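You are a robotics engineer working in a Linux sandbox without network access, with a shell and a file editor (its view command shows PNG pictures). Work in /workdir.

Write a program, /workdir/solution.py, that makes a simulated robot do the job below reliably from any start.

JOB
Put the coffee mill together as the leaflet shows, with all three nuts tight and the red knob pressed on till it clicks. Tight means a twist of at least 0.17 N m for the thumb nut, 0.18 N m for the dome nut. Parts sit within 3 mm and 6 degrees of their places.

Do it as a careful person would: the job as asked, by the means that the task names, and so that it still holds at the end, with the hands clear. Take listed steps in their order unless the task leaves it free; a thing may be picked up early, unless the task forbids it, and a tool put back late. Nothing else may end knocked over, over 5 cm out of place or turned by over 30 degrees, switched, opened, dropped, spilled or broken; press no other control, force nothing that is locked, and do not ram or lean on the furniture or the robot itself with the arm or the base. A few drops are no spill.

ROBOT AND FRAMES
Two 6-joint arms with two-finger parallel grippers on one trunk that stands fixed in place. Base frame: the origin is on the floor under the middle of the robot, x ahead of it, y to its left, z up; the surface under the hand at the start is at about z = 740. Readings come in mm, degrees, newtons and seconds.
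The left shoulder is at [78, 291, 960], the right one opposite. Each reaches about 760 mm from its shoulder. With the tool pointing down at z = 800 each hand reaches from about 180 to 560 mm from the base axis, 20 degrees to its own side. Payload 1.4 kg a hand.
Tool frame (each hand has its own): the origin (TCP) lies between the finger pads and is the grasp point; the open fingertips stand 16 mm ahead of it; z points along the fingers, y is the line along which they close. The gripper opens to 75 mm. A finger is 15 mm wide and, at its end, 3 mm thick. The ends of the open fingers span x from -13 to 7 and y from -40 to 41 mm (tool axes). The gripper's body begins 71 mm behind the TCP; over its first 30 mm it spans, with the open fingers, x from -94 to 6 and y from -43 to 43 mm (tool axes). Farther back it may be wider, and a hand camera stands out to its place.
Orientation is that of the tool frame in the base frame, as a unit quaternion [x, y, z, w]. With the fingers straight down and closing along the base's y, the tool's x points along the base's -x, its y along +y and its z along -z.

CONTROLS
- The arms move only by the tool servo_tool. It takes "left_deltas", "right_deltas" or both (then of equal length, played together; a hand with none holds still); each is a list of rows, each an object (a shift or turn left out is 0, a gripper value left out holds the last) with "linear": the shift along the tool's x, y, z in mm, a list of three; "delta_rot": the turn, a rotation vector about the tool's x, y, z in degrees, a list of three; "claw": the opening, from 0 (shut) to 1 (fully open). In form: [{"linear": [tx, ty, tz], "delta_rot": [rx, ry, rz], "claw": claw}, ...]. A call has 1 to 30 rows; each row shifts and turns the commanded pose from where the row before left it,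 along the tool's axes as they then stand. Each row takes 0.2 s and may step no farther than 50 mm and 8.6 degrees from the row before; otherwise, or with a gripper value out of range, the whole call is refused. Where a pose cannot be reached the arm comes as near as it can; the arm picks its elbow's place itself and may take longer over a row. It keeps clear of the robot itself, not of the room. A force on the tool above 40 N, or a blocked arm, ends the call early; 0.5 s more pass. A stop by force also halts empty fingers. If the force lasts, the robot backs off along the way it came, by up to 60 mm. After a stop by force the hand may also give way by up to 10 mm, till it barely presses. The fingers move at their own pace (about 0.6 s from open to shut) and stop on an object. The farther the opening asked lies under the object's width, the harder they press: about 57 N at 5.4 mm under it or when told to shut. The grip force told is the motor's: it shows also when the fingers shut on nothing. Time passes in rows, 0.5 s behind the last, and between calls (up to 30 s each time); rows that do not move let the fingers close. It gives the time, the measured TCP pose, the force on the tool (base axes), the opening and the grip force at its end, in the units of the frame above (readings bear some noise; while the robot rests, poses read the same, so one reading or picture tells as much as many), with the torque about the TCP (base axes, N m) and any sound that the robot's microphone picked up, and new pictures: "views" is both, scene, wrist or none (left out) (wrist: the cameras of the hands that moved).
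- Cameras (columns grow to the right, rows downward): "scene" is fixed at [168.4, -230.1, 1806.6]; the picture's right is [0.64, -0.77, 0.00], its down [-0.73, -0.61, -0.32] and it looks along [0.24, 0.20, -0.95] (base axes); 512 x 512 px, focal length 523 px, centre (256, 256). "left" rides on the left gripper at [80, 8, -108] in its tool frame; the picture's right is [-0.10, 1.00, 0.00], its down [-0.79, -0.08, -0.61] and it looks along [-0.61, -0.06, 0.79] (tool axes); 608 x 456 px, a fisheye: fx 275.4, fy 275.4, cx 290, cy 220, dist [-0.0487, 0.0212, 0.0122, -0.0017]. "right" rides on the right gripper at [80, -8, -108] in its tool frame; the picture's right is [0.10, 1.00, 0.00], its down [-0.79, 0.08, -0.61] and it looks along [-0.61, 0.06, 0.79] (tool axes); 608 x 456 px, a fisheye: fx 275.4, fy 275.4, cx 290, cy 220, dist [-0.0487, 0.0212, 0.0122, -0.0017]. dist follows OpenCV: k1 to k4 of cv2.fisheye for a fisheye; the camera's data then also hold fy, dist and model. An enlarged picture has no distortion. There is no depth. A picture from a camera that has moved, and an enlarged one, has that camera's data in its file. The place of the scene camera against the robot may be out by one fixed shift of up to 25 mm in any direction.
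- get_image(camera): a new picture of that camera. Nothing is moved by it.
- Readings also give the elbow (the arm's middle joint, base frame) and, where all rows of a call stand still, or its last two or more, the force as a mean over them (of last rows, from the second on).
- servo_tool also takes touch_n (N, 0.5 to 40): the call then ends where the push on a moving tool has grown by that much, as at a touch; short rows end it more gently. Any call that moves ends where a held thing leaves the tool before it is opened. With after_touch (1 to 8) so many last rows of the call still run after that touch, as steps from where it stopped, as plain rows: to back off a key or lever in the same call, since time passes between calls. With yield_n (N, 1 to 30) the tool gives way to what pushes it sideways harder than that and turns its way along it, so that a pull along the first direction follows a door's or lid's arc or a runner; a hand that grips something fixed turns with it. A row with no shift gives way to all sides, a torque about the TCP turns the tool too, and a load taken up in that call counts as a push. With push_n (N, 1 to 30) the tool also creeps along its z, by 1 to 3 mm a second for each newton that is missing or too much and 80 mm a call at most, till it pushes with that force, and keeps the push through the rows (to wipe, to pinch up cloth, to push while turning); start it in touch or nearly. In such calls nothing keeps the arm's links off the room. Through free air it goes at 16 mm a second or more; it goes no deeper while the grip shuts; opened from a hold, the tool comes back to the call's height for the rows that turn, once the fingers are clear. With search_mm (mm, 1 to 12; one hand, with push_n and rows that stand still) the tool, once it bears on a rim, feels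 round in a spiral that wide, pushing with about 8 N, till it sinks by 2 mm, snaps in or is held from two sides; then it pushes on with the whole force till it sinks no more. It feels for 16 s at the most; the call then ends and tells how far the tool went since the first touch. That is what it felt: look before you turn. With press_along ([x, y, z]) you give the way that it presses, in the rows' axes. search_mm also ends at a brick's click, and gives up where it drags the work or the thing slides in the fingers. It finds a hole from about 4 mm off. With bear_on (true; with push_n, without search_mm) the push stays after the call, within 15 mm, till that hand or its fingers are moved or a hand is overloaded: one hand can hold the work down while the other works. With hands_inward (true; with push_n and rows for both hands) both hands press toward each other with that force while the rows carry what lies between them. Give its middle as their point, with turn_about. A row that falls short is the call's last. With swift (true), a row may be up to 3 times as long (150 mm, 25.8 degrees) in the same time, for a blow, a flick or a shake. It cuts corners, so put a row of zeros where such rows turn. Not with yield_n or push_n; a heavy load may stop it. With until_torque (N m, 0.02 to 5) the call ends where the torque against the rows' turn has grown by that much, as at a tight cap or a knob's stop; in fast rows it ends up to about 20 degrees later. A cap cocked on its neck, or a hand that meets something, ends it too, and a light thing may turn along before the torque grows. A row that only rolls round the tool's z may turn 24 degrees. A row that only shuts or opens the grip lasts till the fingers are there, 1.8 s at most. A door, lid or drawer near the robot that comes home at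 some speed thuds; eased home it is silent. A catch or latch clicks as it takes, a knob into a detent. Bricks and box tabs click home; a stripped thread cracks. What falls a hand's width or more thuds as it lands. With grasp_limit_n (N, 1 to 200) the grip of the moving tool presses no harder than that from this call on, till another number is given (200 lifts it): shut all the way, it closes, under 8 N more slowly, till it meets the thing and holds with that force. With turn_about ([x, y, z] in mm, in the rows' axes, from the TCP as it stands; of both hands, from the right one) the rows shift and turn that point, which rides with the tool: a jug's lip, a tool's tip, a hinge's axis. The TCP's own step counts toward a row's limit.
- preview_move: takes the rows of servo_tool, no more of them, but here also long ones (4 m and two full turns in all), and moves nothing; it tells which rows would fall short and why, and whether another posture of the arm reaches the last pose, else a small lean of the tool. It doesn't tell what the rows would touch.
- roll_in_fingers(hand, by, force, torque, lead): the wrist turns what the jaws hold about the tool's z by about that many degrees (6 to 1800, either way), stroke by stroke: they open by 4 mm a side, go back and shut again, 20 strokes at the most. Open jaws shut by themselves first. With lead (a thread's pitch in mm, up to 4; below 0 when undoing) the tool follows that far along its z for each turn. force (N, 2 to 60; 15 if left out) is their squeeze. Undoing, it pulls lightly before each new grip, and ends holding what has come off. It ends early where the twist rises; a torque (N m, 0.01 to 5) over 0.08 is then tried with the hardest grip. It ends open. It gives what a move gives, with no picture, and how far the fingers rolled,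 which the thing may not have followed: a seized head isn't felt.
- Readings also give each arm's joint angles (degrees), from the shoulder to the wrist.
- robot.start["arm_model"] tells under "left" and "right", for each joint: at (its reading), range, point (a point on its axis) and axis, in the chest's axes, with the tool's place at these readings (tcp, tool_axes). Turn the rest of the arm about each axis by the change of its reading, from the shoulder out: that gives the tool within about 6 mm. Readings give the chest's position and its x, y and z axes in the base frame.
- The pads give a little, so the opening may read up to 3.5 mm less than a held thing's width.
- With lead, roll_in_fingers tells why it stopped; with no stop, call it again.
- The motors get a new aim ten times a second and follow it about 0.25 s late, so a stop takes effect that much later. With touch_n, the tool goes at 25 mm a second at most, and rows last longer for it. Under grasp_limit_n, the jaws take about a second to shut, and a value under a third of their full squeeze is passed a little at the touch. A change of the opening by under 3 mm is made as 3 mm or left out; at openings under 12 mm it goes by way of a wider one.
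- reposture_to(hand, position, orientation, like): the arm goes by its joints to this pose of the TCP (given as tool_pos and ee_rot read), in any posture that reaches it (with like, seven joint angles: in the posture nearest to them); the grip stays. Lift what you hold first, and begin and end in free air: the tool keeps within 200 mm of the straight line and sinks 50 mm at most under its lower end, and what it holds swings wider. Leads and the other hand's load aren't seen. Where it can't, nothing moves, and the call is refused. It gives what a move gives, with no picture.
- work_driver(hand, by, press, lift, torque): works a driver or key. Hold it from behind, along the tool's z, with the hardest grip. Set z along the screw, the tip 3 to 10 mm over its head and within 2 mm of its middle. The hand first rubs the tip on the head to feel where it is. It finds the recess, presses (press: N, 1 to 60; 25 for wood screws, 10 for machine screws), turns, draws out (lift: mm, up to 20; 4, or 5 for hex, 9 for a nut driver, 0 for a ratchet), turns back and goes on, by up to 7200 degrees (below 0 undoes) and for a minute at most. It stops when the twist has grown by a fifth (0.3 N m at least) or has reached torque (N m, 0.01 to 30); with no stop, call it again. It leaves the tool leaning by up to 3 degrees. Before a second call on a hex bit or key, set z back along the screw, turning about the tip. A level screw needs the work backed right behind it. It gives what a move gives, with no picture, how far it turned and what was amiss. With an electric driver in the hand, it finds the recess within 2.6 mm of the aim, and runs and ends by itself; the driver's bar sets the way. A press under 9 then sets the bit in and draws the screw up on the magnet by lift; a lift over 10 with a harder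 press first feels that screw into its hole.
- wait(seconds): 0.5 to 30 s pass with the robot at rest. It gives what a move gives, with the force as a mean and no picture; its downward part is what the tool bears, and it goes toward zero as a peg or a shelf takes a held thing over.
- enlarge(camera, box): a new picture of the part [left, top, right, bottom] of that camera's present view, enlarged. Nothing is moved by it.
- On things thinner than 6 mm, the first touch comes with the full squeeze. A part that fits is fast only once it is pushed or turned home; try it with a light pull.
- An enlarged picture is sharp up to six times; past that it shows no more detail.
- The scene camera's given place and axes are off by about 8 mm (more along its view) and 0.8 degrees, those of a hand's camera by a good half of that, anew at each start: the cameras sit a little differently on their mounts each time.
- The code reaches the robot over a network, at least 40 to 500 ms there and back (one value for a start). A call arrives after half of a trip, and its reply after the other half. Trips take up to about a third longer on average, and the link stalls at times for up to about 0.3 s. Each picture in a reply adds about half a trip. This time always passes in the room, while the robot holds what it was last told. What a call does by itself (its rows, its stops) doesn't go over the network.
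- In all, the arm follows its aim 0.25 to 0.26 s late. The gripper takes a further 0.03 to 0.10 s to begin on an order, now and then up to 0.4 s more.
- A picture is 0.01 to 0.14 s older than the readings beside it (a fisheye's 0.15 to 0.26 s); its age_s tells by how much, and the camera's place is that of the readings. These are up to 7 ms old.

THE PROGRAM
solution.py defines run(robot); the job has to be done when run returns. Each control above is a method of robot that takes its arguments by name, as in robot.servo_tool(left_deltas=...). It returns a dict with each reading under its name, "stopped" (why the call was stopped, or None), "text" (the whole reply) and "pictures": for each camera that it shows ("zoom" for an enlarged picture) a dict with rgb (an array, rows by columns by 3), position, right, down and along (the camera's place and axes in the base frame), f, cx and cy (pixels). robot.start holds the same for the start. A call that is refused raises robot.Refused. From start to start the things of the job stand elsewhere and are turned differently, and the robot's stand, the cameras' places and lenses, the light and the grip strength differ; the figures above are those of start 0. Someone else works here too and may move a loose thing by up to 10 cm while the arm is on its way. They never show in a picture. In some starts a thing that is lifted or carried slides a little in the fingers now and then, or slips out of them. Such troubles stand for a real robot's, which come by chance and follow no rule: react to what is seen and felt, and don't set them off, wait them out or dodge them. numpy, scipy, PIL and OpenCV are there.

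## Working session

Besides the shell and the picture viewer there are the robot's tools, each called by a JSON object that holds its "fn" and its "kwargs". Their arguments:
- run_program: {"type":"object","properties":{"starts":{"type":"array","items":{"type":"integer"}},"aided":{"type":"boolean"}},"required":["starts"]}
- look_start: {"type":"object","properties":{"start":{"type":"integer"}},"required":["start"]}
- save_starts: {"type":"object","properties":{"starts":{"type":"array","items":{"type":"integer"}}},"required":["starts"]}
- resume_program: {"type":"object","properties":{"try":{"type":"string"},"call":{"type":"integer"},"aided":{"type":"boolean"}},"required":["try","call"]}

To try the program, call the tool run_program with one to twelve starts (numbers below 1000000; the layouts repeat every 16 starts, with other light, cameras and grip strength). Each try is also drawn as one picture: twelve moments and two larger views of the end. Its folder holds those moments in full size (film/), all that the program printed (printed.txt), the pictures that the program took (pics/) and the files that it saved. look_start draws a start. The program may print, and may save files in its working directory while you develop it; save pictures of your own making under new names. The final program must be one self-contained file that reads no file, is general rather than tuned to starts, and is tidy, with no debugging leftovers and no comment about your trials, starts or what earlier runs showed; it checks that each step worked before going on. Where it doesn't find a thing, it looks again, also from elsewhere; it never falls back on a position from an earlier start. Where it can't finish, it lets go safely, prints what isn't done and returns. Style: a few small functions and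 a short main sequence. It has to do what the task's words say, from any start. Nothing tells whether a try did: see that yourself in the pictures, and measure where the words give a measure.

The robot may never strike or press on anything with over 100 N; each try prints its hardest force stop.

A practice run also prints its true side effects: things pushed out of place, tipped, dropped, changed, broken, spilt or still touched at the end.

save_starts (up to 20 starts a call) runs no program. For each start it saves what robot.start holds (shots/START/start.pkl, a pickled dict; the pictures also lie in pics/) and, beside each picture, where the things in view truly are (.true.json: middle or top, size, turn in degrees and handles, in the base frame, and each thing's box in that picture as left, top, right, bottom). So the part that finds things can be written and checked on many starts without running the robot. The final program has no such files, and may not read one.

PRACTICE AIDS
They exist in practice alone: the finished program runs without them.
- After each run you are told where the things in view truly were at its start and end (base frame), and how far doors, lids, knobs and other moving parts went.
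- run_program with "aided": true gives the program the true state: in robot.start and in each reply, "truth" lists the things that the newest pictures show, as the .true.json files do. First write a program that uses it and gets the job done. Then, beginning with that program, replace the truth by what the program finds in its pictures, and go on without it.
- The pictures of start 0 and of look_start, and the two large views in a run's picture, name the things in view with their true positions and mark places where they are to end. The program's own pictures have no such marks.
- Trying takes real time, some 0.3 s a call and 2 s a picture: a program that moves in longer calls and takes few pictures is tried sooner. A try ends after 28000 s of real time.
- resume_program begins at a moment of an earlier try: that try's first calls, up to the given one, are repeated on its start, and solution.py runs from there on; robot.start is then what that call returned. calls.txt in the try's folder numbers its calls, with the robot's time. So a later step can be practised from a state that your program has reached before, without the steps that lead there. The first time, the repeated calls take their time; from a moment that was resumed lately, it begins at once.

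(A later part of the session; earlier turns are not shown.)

```bash
cd /workdir; cat src/h_finding.py
```

```text
# ---------------------------------------------------------------- what lies where

POSTS = ((0, 330), (35, 330), (70, 330), (40, 200))
CELL = 2.5
GRID = np.dstack(np.meshgrid(np.arange(120, 820, CELL), np.arange(-600, 600, CELL), [MAT + 3], indexing="ij"))
# kind: half the width of its footprint, its tint against the mat's, the leans at which it can rest
LOOKS = {
    "drawer": (46, (-0.3, 0.13), (0, 90, -90, 180)), "hopper": (29, (-0.45, 0.18), (0, 77, 180)),
    "crank": (10, (-0.14, -0.16), (0, 90, -90, 180)), "lid": (33, (-0.7, 0.32), (0, 148, 180)),
    "ring burr": (20, (-0.04, -0.07), (0, 90, 180)), "spindle": (14, (-0.08, -0.01), (0, 96)),
    "knob": (13, (-1.07, -0.04), (78, 0, 180)), "collar": (16, (-0.13, -0.14), (0, 90)),
    "thumb nut": (12, (-0.35, 0.63), (0, 90, 180)), "dome nut": (12, (-0.08, -0.05), (0, 90, 165)),
    "bush": (9, (-0.15, -0.07), (0, 90, 180)), "block": (30, (-0.35, 0.25), (0,)),
}
PERIODS = {"drawer": 360, "crank": 360, "hopper": 180, "ring burr": 180, "block": 90}


def disc(diameter):
    return cv2.getStructuringElement(cv2.MORPH_ELLIPSE, (int(diameter) | 1,) * 2)


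def depth_of(mask):
    """How far each cell lies inside a mask, in mm."""
    return CELL * cv2.distanceTransform(mask.astype(np.uint8), cv2.DIST_L2, 5)


def cells(points):
    index = np.round((points[..., :2] - GRID[0, 0, :2]) / CELL).astype(int).clip(0, np.array(GRID.shape[:2]) - 1)
    return index[..., 0], index[..., 1]


def footprint(clouds, margin=0):
    """The cells within a margin of the ground that these clouds of points span."""
    mask = np.zeros(GRID.shape[:2], np.uint8)
    for points in clouds:
        cv2.fillConvexPoly(mask, cv2.convexHull(np.column_stack(cells(points)[::-1]).astype(np.int32)), 1)
    return depth_of(mask == 0) <= margin


def ground_tint(views, zone):
    """The commonest tint in a zone."""
    tints = np.vstack([view.tints(GRID[zone][::7]) for view in views])
    some = tints[::len(tints) // 200 + 1]
    return some[(norm(some[:, None] - some, axis=2) < 0.04).sum(0).argmax()]


def looks_bare(view, ground):
    """The cells where a picture shows nothing but smooth ground of this tint."""
    slope = np.hypot(*(cv2.Sobel(view.vivid.mean(2), -1, *way) for way in ((1, 0), (0, 1))))
    bare = ((norm(tint(view.vivid) - ground, axis=2) < 0.075) & (slope < 0.19)).astype(np.uint8)
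    bare = cv2.morphologyEx(bare, cv2.MORPH_OPEN, disc(11 if view.dist is None else 5))
    return cv2.remap(bare, view.project(GRID).astype(np.float32), None, cv2.INTER_NEAREST) > 0


def bare_votes(bench, views):
    """In how many of the pictures each cell shows the bare mat."""
    around = abs(norm(GRID - bench.case.pose[:3, 3], axis=2) - 150) < 40
    for arm in bench.arms:
        arm.mat_tint = ground_tint([view for view in views if view.arm is arm], around)
    return np.sum([looks_bare(view, view.arm.mat_tint) for view in views], 0, np.uint8)


def leaflet(bare):
    """The leaning sheet behind which no mat shows."""
    options = []
    for yaw in range(-30, 31, 2):
        points = apply(turn(z=-yaw), GRID[bare & (depth_of(bare) < 4)])
        for y in range(-600, 600, 5):
            front = np.sort(points[abs(points[:, 1] - y) < 205, 0])[-8:-7]
            options += [turn(z=yaw) @ shift(x, y, MAT) for x in front]
    sides = np.percentile(GRID[bare][:, 1], (3, 97)) + (150, -150)
    pose = min((pose for pose in options if sides[0] < pose[1, 3] < sides[1]), key=lambda pose: pose[0, 3])
    return Thing("leaflet", pose, Shape().solid([(x, y, z) for x, z in ((0, 0), (-4, 8), (130, 268), (195, 0))
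                                                 for y in (-215, 215)]))


def note_surroundings(bench, views, bare):
    """Notes the mat's bounds, the leaflet, the trunk's edge and that things may lie beside the mat."""
    rows, columns = (np.flatnonzero(bare.sum(axis) > 25)[[0, -1]] for axis in (1, 0))
    bench.bounds = GRID[rows, columns, :2]
    kerb = Shape().block((100, 800), (-150, 150), (0, 50))
    bench.things += [leaflet(bare), Thing("kerb", on_mat(0, bench.bounds[1, 1] + 165), kerb)]
    bench.trunk.put(max((fit(views, SLAB_EDGE, shift(x), within((9, 0.1, 0.1), 0.01), 4) for x in range(-30, 31, 10)),
                        key=lambda result: result[1])[0])
    log("surroundings", bench.bounds.ravel(), bench.things[-2].pose[:2, 3], bench.trunk.pose[0, 3])


def spots(taken, zone):
    """The widest places of the footprints."""
    depth = cv2.GaussianBlur(depth_of(cv2.morphologyEx(taken.astype(np.uint8), cv2.MORPH_CLOSE, disc(3))), (0, 0), 1)
    peaks = zone & (depth >= cv2.dilate(depth, disc(9))) & (depth > 6) & (depth < 65)
    found = []
    for half, x, y in sorted(zip(depth[peaks], *GRID[peaks].T[:2]), reverse=True):
        if all(np.hypot(x - place[0], y - place[1]) > max(size, 15) for place, size in found):
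            found.append((np.array([x, y, MAT]), half))
    return [place for place, _ in found]


def resting(kind, place, yaw=0, tip=0):
    """The pose of a part that lies with its middle over a place, tipped by so much."""
    pose = turn(z=yaw) @ turn(x=tip) @ frame(-SHAPES[kind].middle())
    return frame(place) @ shift(z=-apply(pose, SHAPES[kind].skin)[:, 2].min()) @ pose


def guesses(kind, place, tip):
    period = PERIODS.get(kind, 360 if tip % 180 else 1)
    step = np.clip(400 / SHAPES[kind].radius(), 6, 20) if period > 1 else 1
    return [resting(kind, place, yaw, tip) for yaw in np.arange(0, period, step)]


def lying(pose):
    """What is known of a thing that lies on a level surface: its height and its lean."""
    return within((15, 15, 1.5), (0.6, 0.6, 20), inv(pose))


def slid(view, shape, guess, reach, slack, others):
    """Sweeps a guess over the picture, keeping its height."""
    score, pose = view.sweep(shape, guess, reach, slack, others)
    sight = apply(pose, shape.middle()) - view.camera[:3, 3]
    return score, frame(sight / sight[2] * (guess[2, 3] - pose[2, 3])) @ pose


def likeness(view, kind, pose, others):
    """How well the colours inside a part's outline suit it."""
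    shape, eye = SHAPES[kind], view.camera[:3, 3]
    points = apply(pose, shape.middle() + 0.9 * (shape.skin - shape.middle()))
    tints = view.tints(points[~hidden(points, eye, others + view.screens)]) - view.arm.mat_tint
    if len(tints) < 0.3 * len(points):
        return -1
    return -0.8 * max(0, norm(np.median(tints, axis=0) - LOOKS[kind][1]) - 0.12)


def fit_lying(view, shape, guess, reach, others):
    """Fits a lying part near a guess; gives its pose and the share of its edges that were found."""
    swept = guess
    for _ in range(3):
        swept = slid(view, shape, swept, reach, 0.8, others)[1]
    return max((fit([view], shape, pose, lying(pose), 1.2, others)[:2] for pose in (swept, guess)), key=lambda result: result[1])


def recognise(view, place, kind, tips, reach, others):
    """Fits a kind of part near a place; gives the best score and the thing."""
    shape, results = SHAPES[kind], []
    reach = max(reach, shape.radius() - LOOKS[kind][0] + 10)
    for tip in tips:
        swept = sorted((slid(view, shape, guess, reach, 1.5, others) for guess in guesses(kind, place, tip)),
                       key=lambda result: -result[0])
        for _, pose in swept[:4]:
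            pose, found = fit_lying(view, shape, fit([view], shape, pose, lying(pose), 2.5, others)[0], 14, others)
            results.append((found + likeness(view, kind, pose, others) - 0.04 * (tip != tips[0]), Thing(kind, pose)))
    return max(results, key=lambda result: result[0])


def missing(bench):
    return {kind for kind in LOOKS if len(bench.named(kind)) < max(1, KIT.count(kind))}


def inspect(bench, place, reach, tipped):
    """Looks closely at a place, twice if in doubt, and notes the missing thing that lies there."""
    kerbs, kinds, scores = bench.named("kerb"), missing(bench), []
    for aside, radius, reach in ((0, 70 + reach, reach), (40, 75, 10)):
        view, others = bench.watch(place, radius, aside=aside), bench.solids(kerbs)
        sightings = [recognise(view, place, kind, LOOKS[kind][2][:3 * tipped + 1], reach, others) for kind in kinds]
        sightings = [(score, thing) for score, thing in sightings if score > 0.45 and bench.case.gap(thing.skin()) > -5
                     and bench.room((thing.skin() + thing.middle()) / 2, kerbs) > 0]
        if not sightings:
            return
        score, thing = max(sightings, key=lambda sighting: sighting[0])
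        log("inspected", thing, view, thing.pose, score, others, place)
        if score > (1.2 - scores[0] if scores else 0.75):
            log("found", thing.kind, score, thing.middle(), lean(thing.pose))
            return bench.things.append(thing)
        kinds, scores = [thing.kind for _, thing in sightings], [score]
        place = np.r_[thing.middle()[:2], place[2]]


def hiding_places(bench, unknown, near):
    """Where a part may be that shows no footprint of its own, the nearest places first."""
    share = cv2.blur((unknown & bench.inside((0, -150))).astype(np.float32), (21, 21))[20::20, ::20]
    places = [place - (0, 0, 3) for place in GRID[20::20, ::20][share > 0.1] if bench.room(place[None], bench.named("kerb")) > 6]
    places += [*apply(bench.case.pose, [(45, -45, TOP), (-45, 45, TOP)])]
    return sorted(places, key=lambda place: norm(place[:2] - near[:2]) + 2 * abs(place[1] - place[1].clip(*bench.bounds[:, 1])))


def survey(bench, near=None):
    """Looks over the whole mat, and finds the parts that are not known or not where they were."""
    views = []
    for arm, post in product(bench.arms, POSTS):
        bench.travel(arm, lookout(arm, *post))
        views.append(arm.look())
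    votes = bare_votes(bench, views)
    bare = votes > 0
    if bench.bounds is None:
        note_surroundings(bench, views, bare)
    for part in bench.loose():
        if bare[cells(part.skin())].mean() > 0.7:
            bench.things.remove(part)

    def unknown(clear, margin):
        return ~clear & ~footprint([thing.skin() for thing in bench.things if thing.kind in SHAPES], margin)

    def search(places, reach, tipped):
        for place in places:
            if missing(bench) - ({"block"} if tipped else set()) and bench.room(place[None] + (0, 0, 2), bench.named("kerb")) > 6:
                inspect(bench, place, reach, tipped)

    for clear, margin in ((bare, 4), (votes > 0.35 * cv2.dilate(votes, disc(15)), 25)):
        places = spots(unknown(clear, margin), bench.inside(5))
        search(sorted(places, key=lambda place: place[1] > bench.case.pose[1, 3]), 25, near is not None)
    search(hiding_places(bench, unknown(bare, 4), bench.case.middle() if near is None else near)[:30], 40, True)
```

```bash
cd /workdir; cat src/i_handling.py
```

```text
# ---------------------------------------------------------------- taking hold and letting go

ROUND, ALONG, ACROSS = range(0, 360, 15), (0, 180), (90, 270)
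# kind: where it is pinched, how far the fingertips go past that, its width there, the hand's headings on it
GRIPS = {
    "case": [((0, y, 96), 4, 45, ALONG) for y in (-44.3, 44.3)] + [((x, 0, 96), 4, 45, ACROSS) for x in (-44.3, 44.3)],
    "drawer": [((x, -3.8, 38), 8, 8, ALONG) for x in (-20, 20)] + [((x, 48, 31), 8, 5, ACROSS) for x in (-40.6, 40.6)]
    + [((0, 103, 31), 8, 5, ALONG)],
    "spindle": [((0, 0, 63), 5, 10, ROUND), ((0, 0, 46), 6, 10, ()), ((0, 0, 80), 4, 10, ())],
    "ring burr": [((0, 0, 18), 3.5, 42, ROUND)],
    "hopper": [((0, 0, 40), 7, 66, ROUND)], "thumb nut": [((0, 0, 8.7), 4.7, 24, ROUND)],
    "bush": [((0, 0, 19), 6, 21, ROUND)], "lid": [((0, 0, 9.5), 4, 30, ROUND)],
    "collar": [((0, 0, 4.5), 3, 34, ROUND)],
    "crank": [((0, 0, 6), 4, 22, (0, 160, 180, 200))] + [((x, 0, 4), 3, 12, ALONG) for x in (30, 58)]
    + [((82, 0, 18), 7, 6, range(0, 360, 30))],
    "dome nut": [((0, 0, 5), 3.5, 26, ROUND)], "knob": [((0, 0, 27), 9, 28, ROUND)],
}
WEIGHTS = {"case": 8.5, "drawer": 1.0, "hopper": 0.7, "spindle": 0.5, "crank": 0.4}
TILTS = (0, 8, 16, 24, 32, 40, 48, -8, -16)
TIPPING_TILTS = (-36, -30, -24, 42, 48, 54)
SPARE, SPINDLE_TIP = 14, 192


class Lost(Failed):
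    """A part is not where it should be."""

    def __init__(self, part, why):
        super().__init__(f"the {part.kind} {why}")
        part.astray = True


def pinching(place, yaw, tilt):
    """The tool pose whose fingertips reach down to a place."""
    forward_by = np.clip(tilt / 10, -3.5, 3.5)
    corner = (6.5 - abs(forward_by)) * abs(np.sin(np.radians(tilt)))
    return above(pointing(place, yaw, tilt) @ shift(-forward_by, 0, -16), corner)


def upright(pose):
    return lean(pose) < 20


def slant(hand):
    """How far the fingers are from pointing down."""
    return 180 - lean(hand)


def hover(part):
    """The way up from a part to where the fingers are clear of it and of the spindle."""
    on_spindle = part.mounted() and norm(part.local[:2, 3]) < 20
    return np.array([0, 0, 70 if part.kind == "spindle" else max(40, (SPINDLE_TIP + 12 - part.local[2, 3]) * on_spindle)])


def opening_for(kind, width):
    """How wide the fingers are on their way to a part; the spindle topples at a touch."""
    return min(OPEN, width + SPARE * (2.2 if kind == "spindle" else 1))


class Grip:
    """A hand's pose on a part."""

    def __init__(self, arm, pose, width, kind=None):
        self.arm, self.pose, self.width, self.opening = arm, pose, width, opening_for(kind, width)

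    def ease(self, bench, pose, way, but):
        """How well the open hand gets to the part at a pose, coming along a way; at 0 it can't."""
        hands = [frame(way * share) @ pose @ self.pose for share in (0, 0.4, 1)]
        if any(leeway(inverse(self.arm.side, above(hand, -15))) < -10 for hand in hands[::2]):
            return 0
        skin = gripper(self.opening).skin
        height = apply(hands[0], skin)[:, 2] - MAT - np.where(skin[:, 2] < -20, 6, -4)
        if height.min() < 0:
            return 0
        postures = [self.arm.solve(hand) for hand in hands[::2]]
        spare = min(map(leeway, postures)) - 2
        if spare < 0:
            return 0
        room = min([bench.room(apply(hand, skin), but) for hand in hands]
                   + [self.arm.off_trunk(joints, self.opening) for joints in postures]) - 2
        failures = sum(norm(untwist(inv(shunned) @ hands[-1])) < 25 for shunned in self.arm.shunned)
        return np.clip(min(spare / 12, room / 6, height.min() / 4), 0, 1) ** 0.5 * (1 - slant(hands[0]) / 100) / (1 + failures)


def grips(bench, part, pose, tilts=TILTS):
    """The grips that a part's own shape leaves free when it lies at a pose."""
    floor = apply(pose, part.shape.skin)[:, 2].min() + 1.5
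    for site, depth, width, yaws in GRIPS[part.kind]:
        place = apply(pose, site) - (0, 0, depth)
        place[2] = max(place[2], floor)
        along, yaws = (pose[:3, 0], yaws) if abs(pose[2, 2]) > 0.7 else (pose[:3, 2], ALONG)
        skin = gripper(opening_for(part.kind, width)).skin
        for yaw, tilt in product(yaws, tilts):
            hand = inv(pose) @ pinching(place, heading(along) + yaw, tilt)
            if part.kind == "case" or gap(apply(hand, skin[skin[:, 2] > -60]), part.shape.solids) > 1:
                yield from (Grip(arm, hand, width, part.kind) for arm in bench.arms)


def rated(bench, part, pose, candidates):
    """The grips that serve at a pose, the easiest first."""
    pairs = [(grip.ease(bench, pose, hover(part), [part, *bench.carried(part)]), grip) for grip in candidates]
    return sorted((pair for pair in pairs if pair[0] > 0), key=lambda pair: -pair[0])


def choose(bench, part, pairs, goals, way):
    """The best of the rated grips that also serves at one of the goals, and that goal."""
    def worth(grip, goal):
        roll = wrap(heading((goal @ grip.pose)[:3, 1]) - 90 - bearing(grip.arm, goal[:3, 3]))
        return grip.ease(bench, goal, way, [part, *bench.carried(part)]) * (1 - abs(roll) / 2000)

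    best, plan = 0, None
    for ease, grip in pairs if goals else ():
        if ease > best * 1.05:
            there, goal = max(((worth(grip, goal), goal) for goal in goals), key=lambda option: option[0])
            if min(ease, there) > best * 1.05:
                best, plan = min(ease, there), (grip, goal)
    return plan


def free_places(bench, part, toward):
    """Places on the mat with room for a part, those handy for the arms and near a point first."""
    taken = footprint([thing.skin() for thing in bench.things if thing not in (part, bench.trunk)]) | bench.reserved
    room = depth_of(~taken & bench.inside(0) & (GRID[..., 0] > bench.trunk.pose[0, 3] + 170)) - LOOKS[part.kind][0]
    reach = np.minimum(*(norm(GRID[..., :2] - shoulder(side)[:2], axis=2) for side in SIDES))
    cost = (0.2 * norm(GRID[..., :2] - toward[:2], axis=2) + 2 * (45 - room).clip(0) + 1.5 * (reach - 400).clip(0)
            + 1.5 * (270 - reach).clip(0) + (250 - GRID[..., 0]).clip(0) + 999 * (room < 12))
    for _ in range(16):
        place = GRID.reshape(-1, 3)[cost.argmin()] - (0, 0, 3)
        cost[norm(GRID - place, axis=2) < 35] = np.inf
        yield place


def placings(bench, part, stance, place):
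    """The poses with this stance over a place in which a part touches nothing."""
    stance = frame(-apply(stance, part.centre)) @ stance
    stance = shift(z=-apply(stance, part.shape.skin)[:, 2].min()) @ stance
    poses = [frame(place, (0, 0, yaw)) @ stance for yaw in range(0, 360, 20)]
    clouds = (apply(pose, part.shape.skin) for pose in poses)
    return [pose for pose, points in zip(poses, clouds)
            if bench.room(points, [part]) > 12 and not bench.reserved[cells(points)].any()]


def level(pose):
    """The pose with its small lean taken out."""
    return frame(pose[:3, 3], (0, 0, heading(pose[:3, 0]))) if upright(pose) else pose


def shifting(bench, part, toward, suits=lambda pose: True):
    """A plan to set a part down elsewhere, as it lies, at a pose that suits."""
    if part.carrier in bench.arms:
        pairs = [(1, Grip(part.carrier, inv(part.local), round(part.carrier.width), part.kind))]
    else:
        pairs = rated(bench, part, part.pose, grips(bench, part, part.pose))
    for place in free_places(bench, part, toward) if pairs else ():
        goals = placings(bench, part, level(part.pose), place)
        while plan := choose(bench, part, pairs, goals, hover(part)):
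            if suits(plan[1]):
                return plan
            goals = [goal for goal in goals if goal is not plan[1] and (part.kind in PERIODS or not upright(goal))]


def righting(bench, part, pose):
    """A plan to tip a part from a pose toward upright: from upside down onto its side, from there onto its foot."""
    wanted = 0 if lean(pose) < 135 else 90
    pairs = rated(bench, part, pose, grips(bench, part, pose, TIPPING_TILTS))
    for place, (ease, grip) in product(list(free_places(bench, part, pose[:3, 3]))[:5], pairs[:8]):
        tipped = (frame(turn=(pose @ grip.pose)[:3, 1] * way * (lean(pose) - wanted)) @ pose for way in (1, -1))
        for stance in (stance for stance in tipped if abs(lean(stance) - wanted) < 15):
            plan = choose(bench, part, [(ease, grip)], placings(bench, part, level(stance), place), hover(part))
            if plan:
                return plan


def see_mill(bench, view, but=None):
    """Takes the mill to be where this picture shows it."""
    parts = [part for part in bench.fitted("spindle", "hopper") if part is not but][-1:]
    mill, others = Shape().add(CASE), bench.solids([bench.case, *parts])
    for part in parts:
        mill.add(part.shape, part.local)
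    pose, found = refit(view, mill, bench.case.pose, within(4, (0.7, 0.7, 3)), 10, others)
    if found < 0.6:
        pose, found = max((pose, found), see_case(view, bench.case.pose, others, mill)[:2], key=lambda result: result[1])
    log("refit", Thing("mill", bench.case.pose, mill), view, pose, found, others)
    if found < 0.45:
        raise Lost(bench.case, "is not where it was")
    bench.case.put(pose)


def see_held(bench, view, part):
    """Measures how a part sits in the fingers, where it may have slid or turned; tells whether it was seen."""
    arm, others = part.carrier, bench.solids([part])
    if arm.width < 3:
        raise Lost(part, "has left the fingers")
    pose, found = refit(view, part.shape, part.pose, within(2, (1.5, 1.5, 3)), 8, others)
    if found < 0.8:
        slips = [arm.pose @ frame((0, 0, z), (0, pitch, roll)) @ part.local
                 for z, pitch, roll in product((-3, 0, 3, 6, 10), range(-24, 25, 8), (-10, 0, 10))]
        slipped, score, _ = seek(view, part.shape, slips, 10, within(3, 3), others, 6, 1.2)
        log("slipped", part, view, slipped, score, others)
        if score > found + 0.08:
            pose, found = slipped, score
    log("refit", part, view, pose, found, others)
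    if found > 0.4:
        part.seen_at(pose)
    return found > 0.4


def locate(bench, arm, part, reach):
    """Looks at a part before the fingers and notes where it lies."""
    if part.mounted():
        return part.seat.see(arm.look(part.middle(), part.reach + 60), 3)
    view, others = arm.look(part.middle(), part.reach + reach + 8), bench.solids([part, *bench.named("kerb")])
    if part is bench.case:
        return see_mill(bench, view)
    pose, found = fit_lying(view, part.shape, part.pose, reach, others)
    log("locate", part, view, pose, found, others)
    if found + likeness(view, part.kind, pose, others) < 0.5:
        raise Lost(part, "is not where it was")
    part.seen_at(pose)


def approach(bench, part, grip):
    """Brings the open fingers round a part."""
    arm, clear = grip.arm, hover(part)[2]

    def hand(height):
        return above(part.pose @ grip.pose, height)

    arm.jaws(grip.opening)
    bench.travel(arm, hand(clear))
    arm.resync()
    locate(bench, arm, part, 12)
    arm.move(hand(clear), 2.5)
    arm.move(hand(3))
    locate(bench, arm, part, 5)
    arm.settle(hand(0), 1.2)


def take(bench, part, grip):
    """Takes hold of a part."""
    arm = grip.arm
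    approach(bench, part, grip)
    arm.jaws(0)
    log("shut", part.kind, arm.width, untwist(inv(part.pose @ grip.pose) @ arm.pose))
    if not grip.width - 6 < arm.width < grip.width + 3:
        arm.jaws(grip.opening)
        raise Lost(part, "was missed by the fingers")
    part.put(part.pose, arm)
    arm.load = (apply(part.local, part.centre), WEIGHTS.get(part.kind, 0))


def pick_up(bench, part, grip):
    arm, height = grip.arm, hover(part)[2] if part.mounted() else 20
    take(bench, part, grip)
    arm.move(above(arm.pose, height))
    see_held(bench, arm.look(part.middle(), part.reach + 15), part)


def let_go(arm, part, way, carrier=None):
    pose, arm.load = part.pose, NO_LOAD
    arm.relax()
    arm.jaws(opening_for(part.kind, arm.width))
    part.put(pose, carrier)
    arm.move(frame(way) @ arm.pose)


def set_down(bench, part, goal):
    """Stands a held part on the mat."""
    arm, part.seat = part.carrier, None
    bench.travel(arm, above(goal @ inv(part.local), 25))
    see_held(bench, arm.look(part.middle(), part.reach + 15), part)
    arm.move(above(goal @ inv(part.local), 4))
    arm.settle(above(goal @ inv(part.local), 4), 1.5, part.local[:3, 3], (0.3, 0.3, 0.7, 1, 1, 0.1))
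    arm.move(above(goal @ inv(part.local), -2))
    let_go(arm, part, hover(part))
    part.put(goal)
    locate(bench, arm, part, 12)


def make_room(bench, part):
    """Moves the nearest neighbour of a part that no grip serves for."""
    for neighbour in sorted(bench.loose(), key=lambda thing: norm(thing.middle() - part.middle())):
        if neighbour is not part and neighbour.gap(part.skin()) < 40:
            if plan := shifting(bench, neighbour, neighbour.middle()):
                return carry(bench, neighbour, plan)


def carry(bench, part, plan):
    """Picks a part up, unless it is held, and sets it down as planned."""
    if plan is None:
        if part.carrier is None:
            make_room(bench, part)
        raise Failed(f"no grip serves for the {part.kind}")
    grip, goal = plan
    log("carry", part.kind, grip.arm.side, slant(part.pose @ grip.pose), slant(goal @ grip.pose), goal[:3, 3], lean(goal))
    if part.carrier is not grip.arm:
        pick_up(bench, part, grip)
    set_down(bench, part, goal)


def fetch(bench, part, goals, way, usable):
    """Picks a part up by a grip that serves at one of the goals, shifting or righting it first if need be."""
    def direct(pose):
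        tilts = TILTS if upright(pose) else TIPPING_TILTS
        return choose(bench, part, rated(bench, part, pose, filter(usable, grips(bench, part, pose, tilts))), goals, way)

    def onward(pose):
        return direct(pose) or not upright(pose) and righting(bench, part, pose)

    for _ in range(6):
        plan = direct(part.pose)
        if plan:
            log("fetch", part.kind, plan[0].arm.side, slant(part.pose @ plan[0].pose))
            pick_up(bench, part, plan[0])
            return plan[1]
        toward = goals[0][:3, 3]
        carry(bench, part, onward(part.pose) or shifting(bench, part, toward, onward) or shifting(bench, part, toward))
    raise Failed(f"the {part.kind} can't be got hold of the right way")
```

```bash
cd /workdir; cat src/j_fitting.py src/k_screwing.py
```

```text
# ---------------------------------------------------------------- fitting the parts

# kind: what it is fitted to, its seat's height on that, the heights over the seat at which it meets something,
# how much its turn matters
SEATS = {
    "drawer": ("case", 13.8, [105.6], 0.8), "spindle": ("case", 79, [11], 0), "ring burr": ("case", 90, [10], 0.4),
    "hopper": ("case", 100, [60, 12], 1), "thumb nut": ("case", 102.5, [9.5], 0),
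    "bush": ("spindle", 54.5, [58.5, 8.5], 0), "lid": ("spindle", 68, [14], 0), "collar": ("spindle", 82, [31], 0),
    "crank": ("spindle", 93, [20], 0.25), "dome nut": ("spindle", 104.6, [8.4], 0), "knob": ("crank", 8.2, [17.4], 0),
}
DRAWER_LEFT_OUT, HUB = 42, (0, 0, 5.3)


def drooping(pose):
    """The ways a crank can hang on its square."""
    return [pose @ about(HUB, (0, droop, 0)) for droop in (0, 3, 6)]


def sagging(pose, out):
    """The ways the drawer can hang when it is so far out."""
    return [pose @ about((0, out - 8, 0), (sag, 0, 0)) for sag in (range(0, 14, 2) if out > 40 else [0])]


def see_crank(bench, view):
    """Measures where the crank points and how it hangs, and by its hub where the spindle is."""
    crank, spindle = bench.named("crank")[0], bench.named("spindle")[0]
    clamped, forked = bool(bench.fitted("dome nut")), any(arm.busy for arm in bench.arms)
    others, holds = bench.solids([crank]), hinged(crank.shape, HUB, within(0.8, (0.2, 0.2, 8) if clamped else (1, 2, 8)))

    def poses(angle):
        return drooping(bench.case.pose @ frame((0, 0, 172), (0, 0, angle)))[:1 if clamped else None]

    def fitted(angle):
        return max((fit([view], crank.shape, pose, holds, 1.5, others)[:2] for pose in poses(angle)), key=lambda result: result[1])

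    pose, found = fitted(heading(crank.local[:3, 0]))
    if found < 0.7 and not forked:
        angle = max(np.arange(0, 360, 1.5), key=lambda angle: view.sweep(crank.shape, poses(angle)[:2][-1], 0, 2.5, others)[0])
        pose, found = max((pose, found), fitted(angle), key=lambda result: result[1])
    log("base", crank, view, pose, found, others, untwist(inv(poses(heading((inv(bench.case.pose) @ pose)[:3, 0]))[0]) @ pose), heading((inv(bench.case.pose) @ pose)[:3, 0]))
    if found > 0.4:
        crank.put(pose, bench.case)
        spindle.local = shift(*apply(crank.local, HUB)[:2], 79)
    elif not forked:
        raise Failed("the crank is not to be seen")


def see_spindle(bench, view):
    """Measures how the spindle leans."""
    if bench.fitted("crank"):
        return see_crank(bench, view)
    spindle = bench.named("spindle")[0]
    others, holds = bench.solids([spindle]), hinged(spindle.shape, (0, 0, 10), within(0.3, (0.6, 0.6, 8)))
    pose, found, _ = fit([view], spindle.shape, spindle.pose, holds, 1.0, others)
    log("base", spindle, view, pose, found, others)
    if found > 0.4:
        spindle.put(pose, bench.case)


class Seat:
    """The place on the mill where a part belongs."""

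    def __init__(self, bench, part, place):
        base, level, self.entries, self.keyed = SEATS[part.kind]
        self.bench, self.part, self.base = bench, part, bench.named(base)[0]
        self.local, self.axis = shift(*place, level), turn(x=90 * (part.kind == "drawer"))
        self.clear = self.entries[0] + (20 if part.kind == "drawer" else 12)
        if part.kind != "spindle" and not any(place):
            self.clear = 12 + SPINDLE_TIP + MAT - self.pose()[2, 3]

    def pose(self, height=0, x=0, y=0, yaw=0):
        """The part's pose so far from the seat."""
        return self.base.pose @ self.local @ self.axis @ frame((x, y, height), (0, 0, yaw)) @ inv(self.axis)

    def miss(self):
        return untwist(inv(self.pose() @ self.axis) @ self.part.pose @ self.axis)

    def reached(self):
        """Tells whether the part was last seen on the seat."""
        miss = self.miss()
        return self.part.mounted() and norm(miss[:2]) < 3 and abs(miss[2]) < 4 and norm(miss[3:5]) < 9

    def centre_on(self, base):
        """Puts the seat on the axis of another part."""
        local = inv(base.pose) @ self.pose()
        self.base, self.local = base, frame((0, 0, local[2, 3]), (0, 0, heading(local[:3, 0])))

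    def find(self, view):
        """Takes the seat to be where this picture shows it."""
        see_mill(self.bench, view, self.part)
        if self.base.kind in ("spindle", "crank"):
            see_spindle(self.bench, view)

    def see(self, view, span, enough=0.6):
        """Finds the part on its way to the seat, within a span of where it was."""
        part, bench, miss = self.part, self.bench, self.miss()
        self.find(view)
        holds = hinged(part.shape, (0, 0, 0), within((0.7, 0.7, 3), 0.7 if part.kind == "drawer" else (2, 2, 5), self.axis))
        others, was = bench.solids([part]), np.clip(miss[2], 0, self.clear)
        heights = np.arange(max(0, was - span), min(was + span, self.clear), 2)
        guesses = [self.pose(height, yaw=miss[5]) for height in heights]
        if part.kind == "crank":
            guesses = [pose for guess in guesses for pose in drooping(guess)[::2]]
        if part.kind == "drawer":
            guesses = [pose for height in heights for pose in sagging(self.pose(height), height)]
        pose, found, _ = max((fit([view], part.shape, guess, holds, 1.5, others) for guess in guesses),
                             key=lambda result: result[1])
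        log("mounted", part, view, pose, found, others, untwist(inv(self.pose()) @ pose))
        if found < enough:
            raise Lost(part, "is not on the mill")
        part.put(pose, self.base if part.kind == "knob" else bench.case)
        if part.kind == "hopper" and self.reached():
            part.local = frame((*part.local[:2, 3], TOP), (0, 0, heading(part.local[:3, 0])))

    def watch(self, span, enough=0.6, aside=0):
        """Takes a camera to the seat and looks for the part there."""
        place = apply(self.pose(), self.part.centre * (self.part.kind != "drawer"))
        self.see(self.bench.watch(place, 95, self.bench.carried(self.bench.case), aside), span, enough)


class Fitting:
    """Brings a part to its seat, by pictures that show them both."""

    def __init__(self, bench, part, yaws, place=(0, 0), usable=lambda grip: slant(grip.pose) < 50):
        """Fetches the part and holds it before the seat at this place, turned by one of the yaws."""
        seat, short = Seat(bench, part, place), DRAWER_LEFT_OUT * (part.kind == "drawer")
        goals, before = [seat.pose(short, yaw=yaw) for yaw in yaws], seat.pose()
        goal = fetch(bench, part, goals, (before @ seat.axis)[:3, 2] * (seat.clear - short), usable)
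        seat.local = seat.local @ turn(z=heading((inv(before) @ goal)[:3, 0]))
        self.bench, self.part, self.arm, self.seat, part.seat = bench, part, part.carrier, seat, seat
        self.nose, self.weights = np.zeros(3), (1, 1, 0.3, 0.25, 0.25, 0.02 + seat.keyed)
        if part.kind == "drawer":
            self.nose, self.weights = np.array([0, seat.entries[0], 0]), (1, 1, 1, 0.6, 0.6, seat.keyed)
        bench.travel(self.arm, self.hand(seat.clear))
        self.look()
        self.arm.settle(self.hand(seat.clear), 2)

    def hand(self, *offset):
        """The hand's pose that has the part so far from its seat."""
        return self.seat.pose(*offset) @ inv(self.part.local)

    def height(self):
        return self.seat.miss()[2]

    def look(self):
        view = self.arm.look(apply(self.part.pose, self.nose * 0.6), 80 + 0.4 * norm(self.nose))
        self.seat.find(view)
        if not see_held(self.bench, view, self.part):
            raise Failed(f"the {self.part.kind} is not in the fingers as it was")
        log("miss", self.seat.miss())

    def aim(self, height, tolerance):
        for _ in range(3):
            self.arm.settle(self.hand(height), tolerance, apply(self.part.local, self.nose), self.weights)
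            self.look()
            if norm(self.arm.way(self.hand(height), apply(self.part.local, self.nose), self.weights)) < 1.5 * tolerance:
                break

    def lower(self, height, enough, radii=(1, 2, 3)):
        """Goes in toward a height, and feels round if the part catches; tells whether it got far enough."""
        self.arm.move(self.hand(height))
        for radius in radii:
            log("lower", height, self.seat.miss())
            if self.height() < enough:
                return True
            lightly = max(height, self.height() - 4)
            self.arm.follow([self.arm.solve(self.hand(lightly, radius * np.cos(a), radius * np.sin(a)))
                             for a in np.radians(range(0, 405, 45))] + [self.arm.solve(self.hand(height))])
        log("lower", height, self.seat.miss())
        return self.height() < enough

    def enter(self, entry, depth=7):
        for _ in range(3):
            self.arm.move(self.hand(entry + 4))
            self.aim(entry + 3, 0.6)
            if self.lower(entry - depth, entry - depth / 2):
                return
        raise Failed(f"the {self.part.kind} does not go in")

    def slide(self, height):
        """Slides the part on till it is so far from its seat; tells whether it got there."""
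        while self.height() > height + 16 and self.lower(self.height() - 14, self.height() - 10):
            pass
        return self.lower(height - 2, height + 2.5)

    def leave(self):
        """Lets go, draws the fingers clear and looks where the part is."""
        tips = apply(self.arm.pose, (0, 0, 16))[2] - MAT
        over_spindle = norm(self.arm.pose[:2, 3] - self.bench.case.pose[:2, 3]) < 40
        let_go(self.arm, self.part, (0, 0, max(25, (SPINDLE_TIP + 12 - tips) * over_spindle)), self.bench.case)
        self.seat.see(self.arm.look(self.part.middle(), 40 + max(45, self.part.reach)), 15)


def seated(part):
    return part.seat is not None and part.seat.reached()


def mount(bench, part, yaws=ROUND):
    """Slides a part down to its seat."""
    if not seated(part):
        fitting = Fitting(bench, part, yaws)
        for entry in fitting.seat.entries:
            fitting.enter(entry)
            if part.kind == "bush":
                fitting.seat.centre_on(bench.named("hopper")[0])
                fitting.slide(14)
        fitting.slide(0)
        fitting.leave()
    if not seated(part):
        raise Failed(f"the {part.kind} is not on its seat")
# ---------------------------------------------------------------- screwing

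STUDS = ((48, 48), (-48, -48))
PITCHES, LEAD_INS = {"thumb nut": 0.8, "dome nut": 1.0}, {"thumb nut": 2.5, "dome nut": 1.2}
SNUG, TIGHT = 0.15, 0.25  # twists as they are read, with the wrist's own friction in them


def stroke(side, case, stud):
    """By how many degrees an upright hand can turn a thumb nut, between the hopper and its wrist's limit."""
    out = apply(case, (*stud, 0))[:2] - shoulder(side)[:2]
    aside = abs(wrap(heading(case[:2, :2] @ stud) - heading(out)))
    return min(120, 173 - aside) * (230 < norm(out) < 440)


def threaded(nut):
    """Tells whether a nut was last seen on its thread."""
    return nut.mounted() and nut.seat.miss()[2] < nut.seat.entries[0] - LEAD_INS[nut.kind]


class Screwing:
    """Turns a nut with an upright hand, stroke by stroke."""

    def __init__(self, bench, nut, arm, place):
        """Brings the nut over its thread, or the fingers round it if it is on that."""
        def usable(grip):
            return grip.arm is arm and slant(grip.pose) < 4

        self.bench, self.nut, self.arm, self.width, self.fitting = bench, nut, arm, GRIPS[nut.kind][0][2], None
        if threaded(nut):
            nut.put(nut.seat.pose(nut.seat.miss()[2]), bench.case)
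            pairs = rated(bench, nut, nut.pose, filter(usable, grips(bench, nut, nut.pose)))
            if not pairs:
                raise Failed(f"no grip serves for the {nut.kind}")
            approach(bench, nut, pairs[0][1])
            self.grip = pairs[0][1].pose
        else:
            self.fitting = Fitting(bench, nut, ROUND, place, usable)
            self.grip = inv(nut.local)
        self.seat, self.height, self.angle, self.ends = nut.seat, max(0, nut.seat.miss()[2]), 0, []

    def hand(self, angle, height):
        return self.seat.pose(height, yaw=angle) @ self.grip

    def free_angles(self, way):
        """The angles with room for the hand, as far as it can turn one way."""
        skin = gripper(self.width + 10).skin
        for angle in range(0, 50 * way, way):
            hand = self.hand(angle, 0)
            spare = min(leeway(self.arm.solve(hand)), self.bench.room(apply(hand, skin[skin[:, 2] < 5]), [self.nut]))
            if spare < 1.5:
                break
            if spare > 6:
                yield angle

    def turn_to(self, angle, height, pace=15, **options):
        angles = np.linspace(self.angle, angle, int(abs(angle - self.angle) / pace) + 2)[1:]
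        self.angle = angle
        self.arm.follow([self.arm.solve(self.hand(a, height)) for a in angles], swift=pace > 8, **options)

    def turn_back(self):
        self.turn_to(self.ends[0], self.height, 20, width=self.width + 10)

    def turn_on(self, angle, pace, **options):
        """Turns the gripped nut to an angle; gives the twist that is felt, or None if the fingers slip off."""
        self.height = max(0, self.height - PITCHES[self.nut.kind] * (self.angle - angle) / 360)
        try:
            self.turn_to(angle, self.height, pace, **options)
        except Slipped:
            self.angle -= self.arm.way(self.hand(angle, self.height), (0, 0, 0), 1)[5]
            log("slipped off", self.angle, self.arm.width)
            return None
        log("stroke" if options else "firm", self.arm.reply[self.arm.side + "_ft_torque"][2], self.arm.width, self.arm.way(self.hand(self.angle, self.height), (0, 0, 0), 1))
        return self.arm.reply[self.arm.side + "_ft_torque"][2]

    def see_nut(self):
        """Measures where the mill is and how high the nut stands over its seat."""
        self.arm.resync()
        view = self.arm.look(self.nut.middle(), 85)
        self.seat.find(view)
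        others = self.bench.solids([self.nut])
        pose, found, _ = max((fit([view], self.nut.shape, self.seat.pose(height), within((0.5, 0.5, 3), 0.3), 1, others)
                              for height in np.arange(0, self.height + 3, 1.5)), key=lambda result: result[1])
        log("nut", self.nut, view, pose, found, others, untwist(inv(self.seat.pose()) @ pose))
        if found < 0.3:
            raise Lost(self.nut, "is not on its thread")
        if found > 0.5:
            self.height = max(0, (inv(self.seat.pose()) @ pose)[2, 3])
        self.nut.put(self.seat.pose(self.height), self.bench.case)

    def start(self):
        """Presses the nut on and turns it till the thread has it."""
        entry, lead_in = self.seat.entries[0], LEAD_INS[self.nut.kind]
        for _ in range(3):
            self.turn_to(self.ends[0], entry + 4)
            self.seat.local, self.ends, self.angle = self.seat.local @ turn(z=self.angle), self.ends - self.angle, 0
            self.fitting.aim(entry + 3, 0.6)
            self.grip = inv(self.nut.local)
            self.fitting.lower(entry - lead_in - 3.5, entry - lead_in)
            before = self.seat.miss()[2]
            self.turn_to(self.ends[1], entry - lead_in - 5, 7)
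            self.height = self.seat.miss()[2]
            log("started", self.seat.miss())
            if self.height < max(entry - lead_in, min(entry - lead_in + 1.2, before - 0.5)):
                return self.nut.put(self.seat.pose(self.height), self.bench.case)
            self.arm.move(self.hand(self.angle, entry + 4))
        raise Failed(f"the {self.nut.kind} does not take")

    def run_down(self):
        """Turns the nut with a light grip till it begins to resist or must be down."""
        self.turn_back()
        self.see_nut()
        per_stroke, before = PITCHES[self.nut.kind] * (self.ends[0] - self.ends[1]) / 360, 0
        for count in range(1, int(1.2 * self.height / per_stroke) + 3):
            felt = self.turn_on(self.ends[1], 15, width=self.width - 2.5)
            self.turn_back()
            if felt is None or felt + before > SNUG * 2:
                return
            if count % 4 == 0:
                self.see_nut()
            before = felt

    def tighten(self):
        """Turns the nut slowly with the firmest grip till it keeps resisting."""
        felt = [0] * 16
        for _ in range(16):
            self.see_nut()
            self.arm.settle(self.hand(self.angle, self.height), 1)
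            self.arm.jaws(0)
            if self.arm.width < self.width - 8:
                raise Lost(self.nut, "was missed by the fingers")
            last = 0
            while last is not None and self.angle > self.ends[1] + 8:
                last = self.turn_on(max(self.angle - 15, self.ends[1]), 5)
                felt.append(TIGHT + 0.05 if last is None else min(last, TIGHT + 0.1))
                if np.mean(felt[-4:]) > TIGHT or np.mean(felt[-16:]) > SNUG + 0.03:
                    return
            self.turn_back()
        raise Failed(f"the {self.nut.kind} does not get tight")

    def finish(self):
        """Screws the nut down tight and leaves it."""
        self.seat.find(self.arm.look(self.nut.middle(), 85))
        angles = [*self.free_angles(5), *self.free_angles(-5)] or [0]
        self.ends = np.array([max(angles), min(angles)])
        log("ends", self.ends)
        if self.ends[0] - self.ends[1] < 20:
            raise Failed(f"there is no room to turn the {self.nut.kind}")
        if self.fitting:
            self.start()
        self.run_down()
        self.tighten()
        self.turn_to(self.angle, self.height, width=self.width + 10)
        self.see_nut()
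        self.arm.move(above(self.arm.pose, 30))
        if self.height > 4.5:
            raise Failed(f"the {self.nut.kind} is not down")


def screw_thumb_nut(bench, nut):
    bench.named("hopper")[0].seat.watch(3)
    taken = [other.local[:2, 3] for other in bench.fitted("thumb nut")]
    stud = min((stud for stud in STUDS if all(norm(place - stud) > 9 for place in taken)),
               key=lambda stud: norm(apply(bench.case.pose, (*stud, 0)) - nut.middle()))
    arm = max(bench.arms, key=lambda arm: stroke(arm.side, bench.case.pose, stud))
    Screwing(bench, nut, arm, stud).finish()
```

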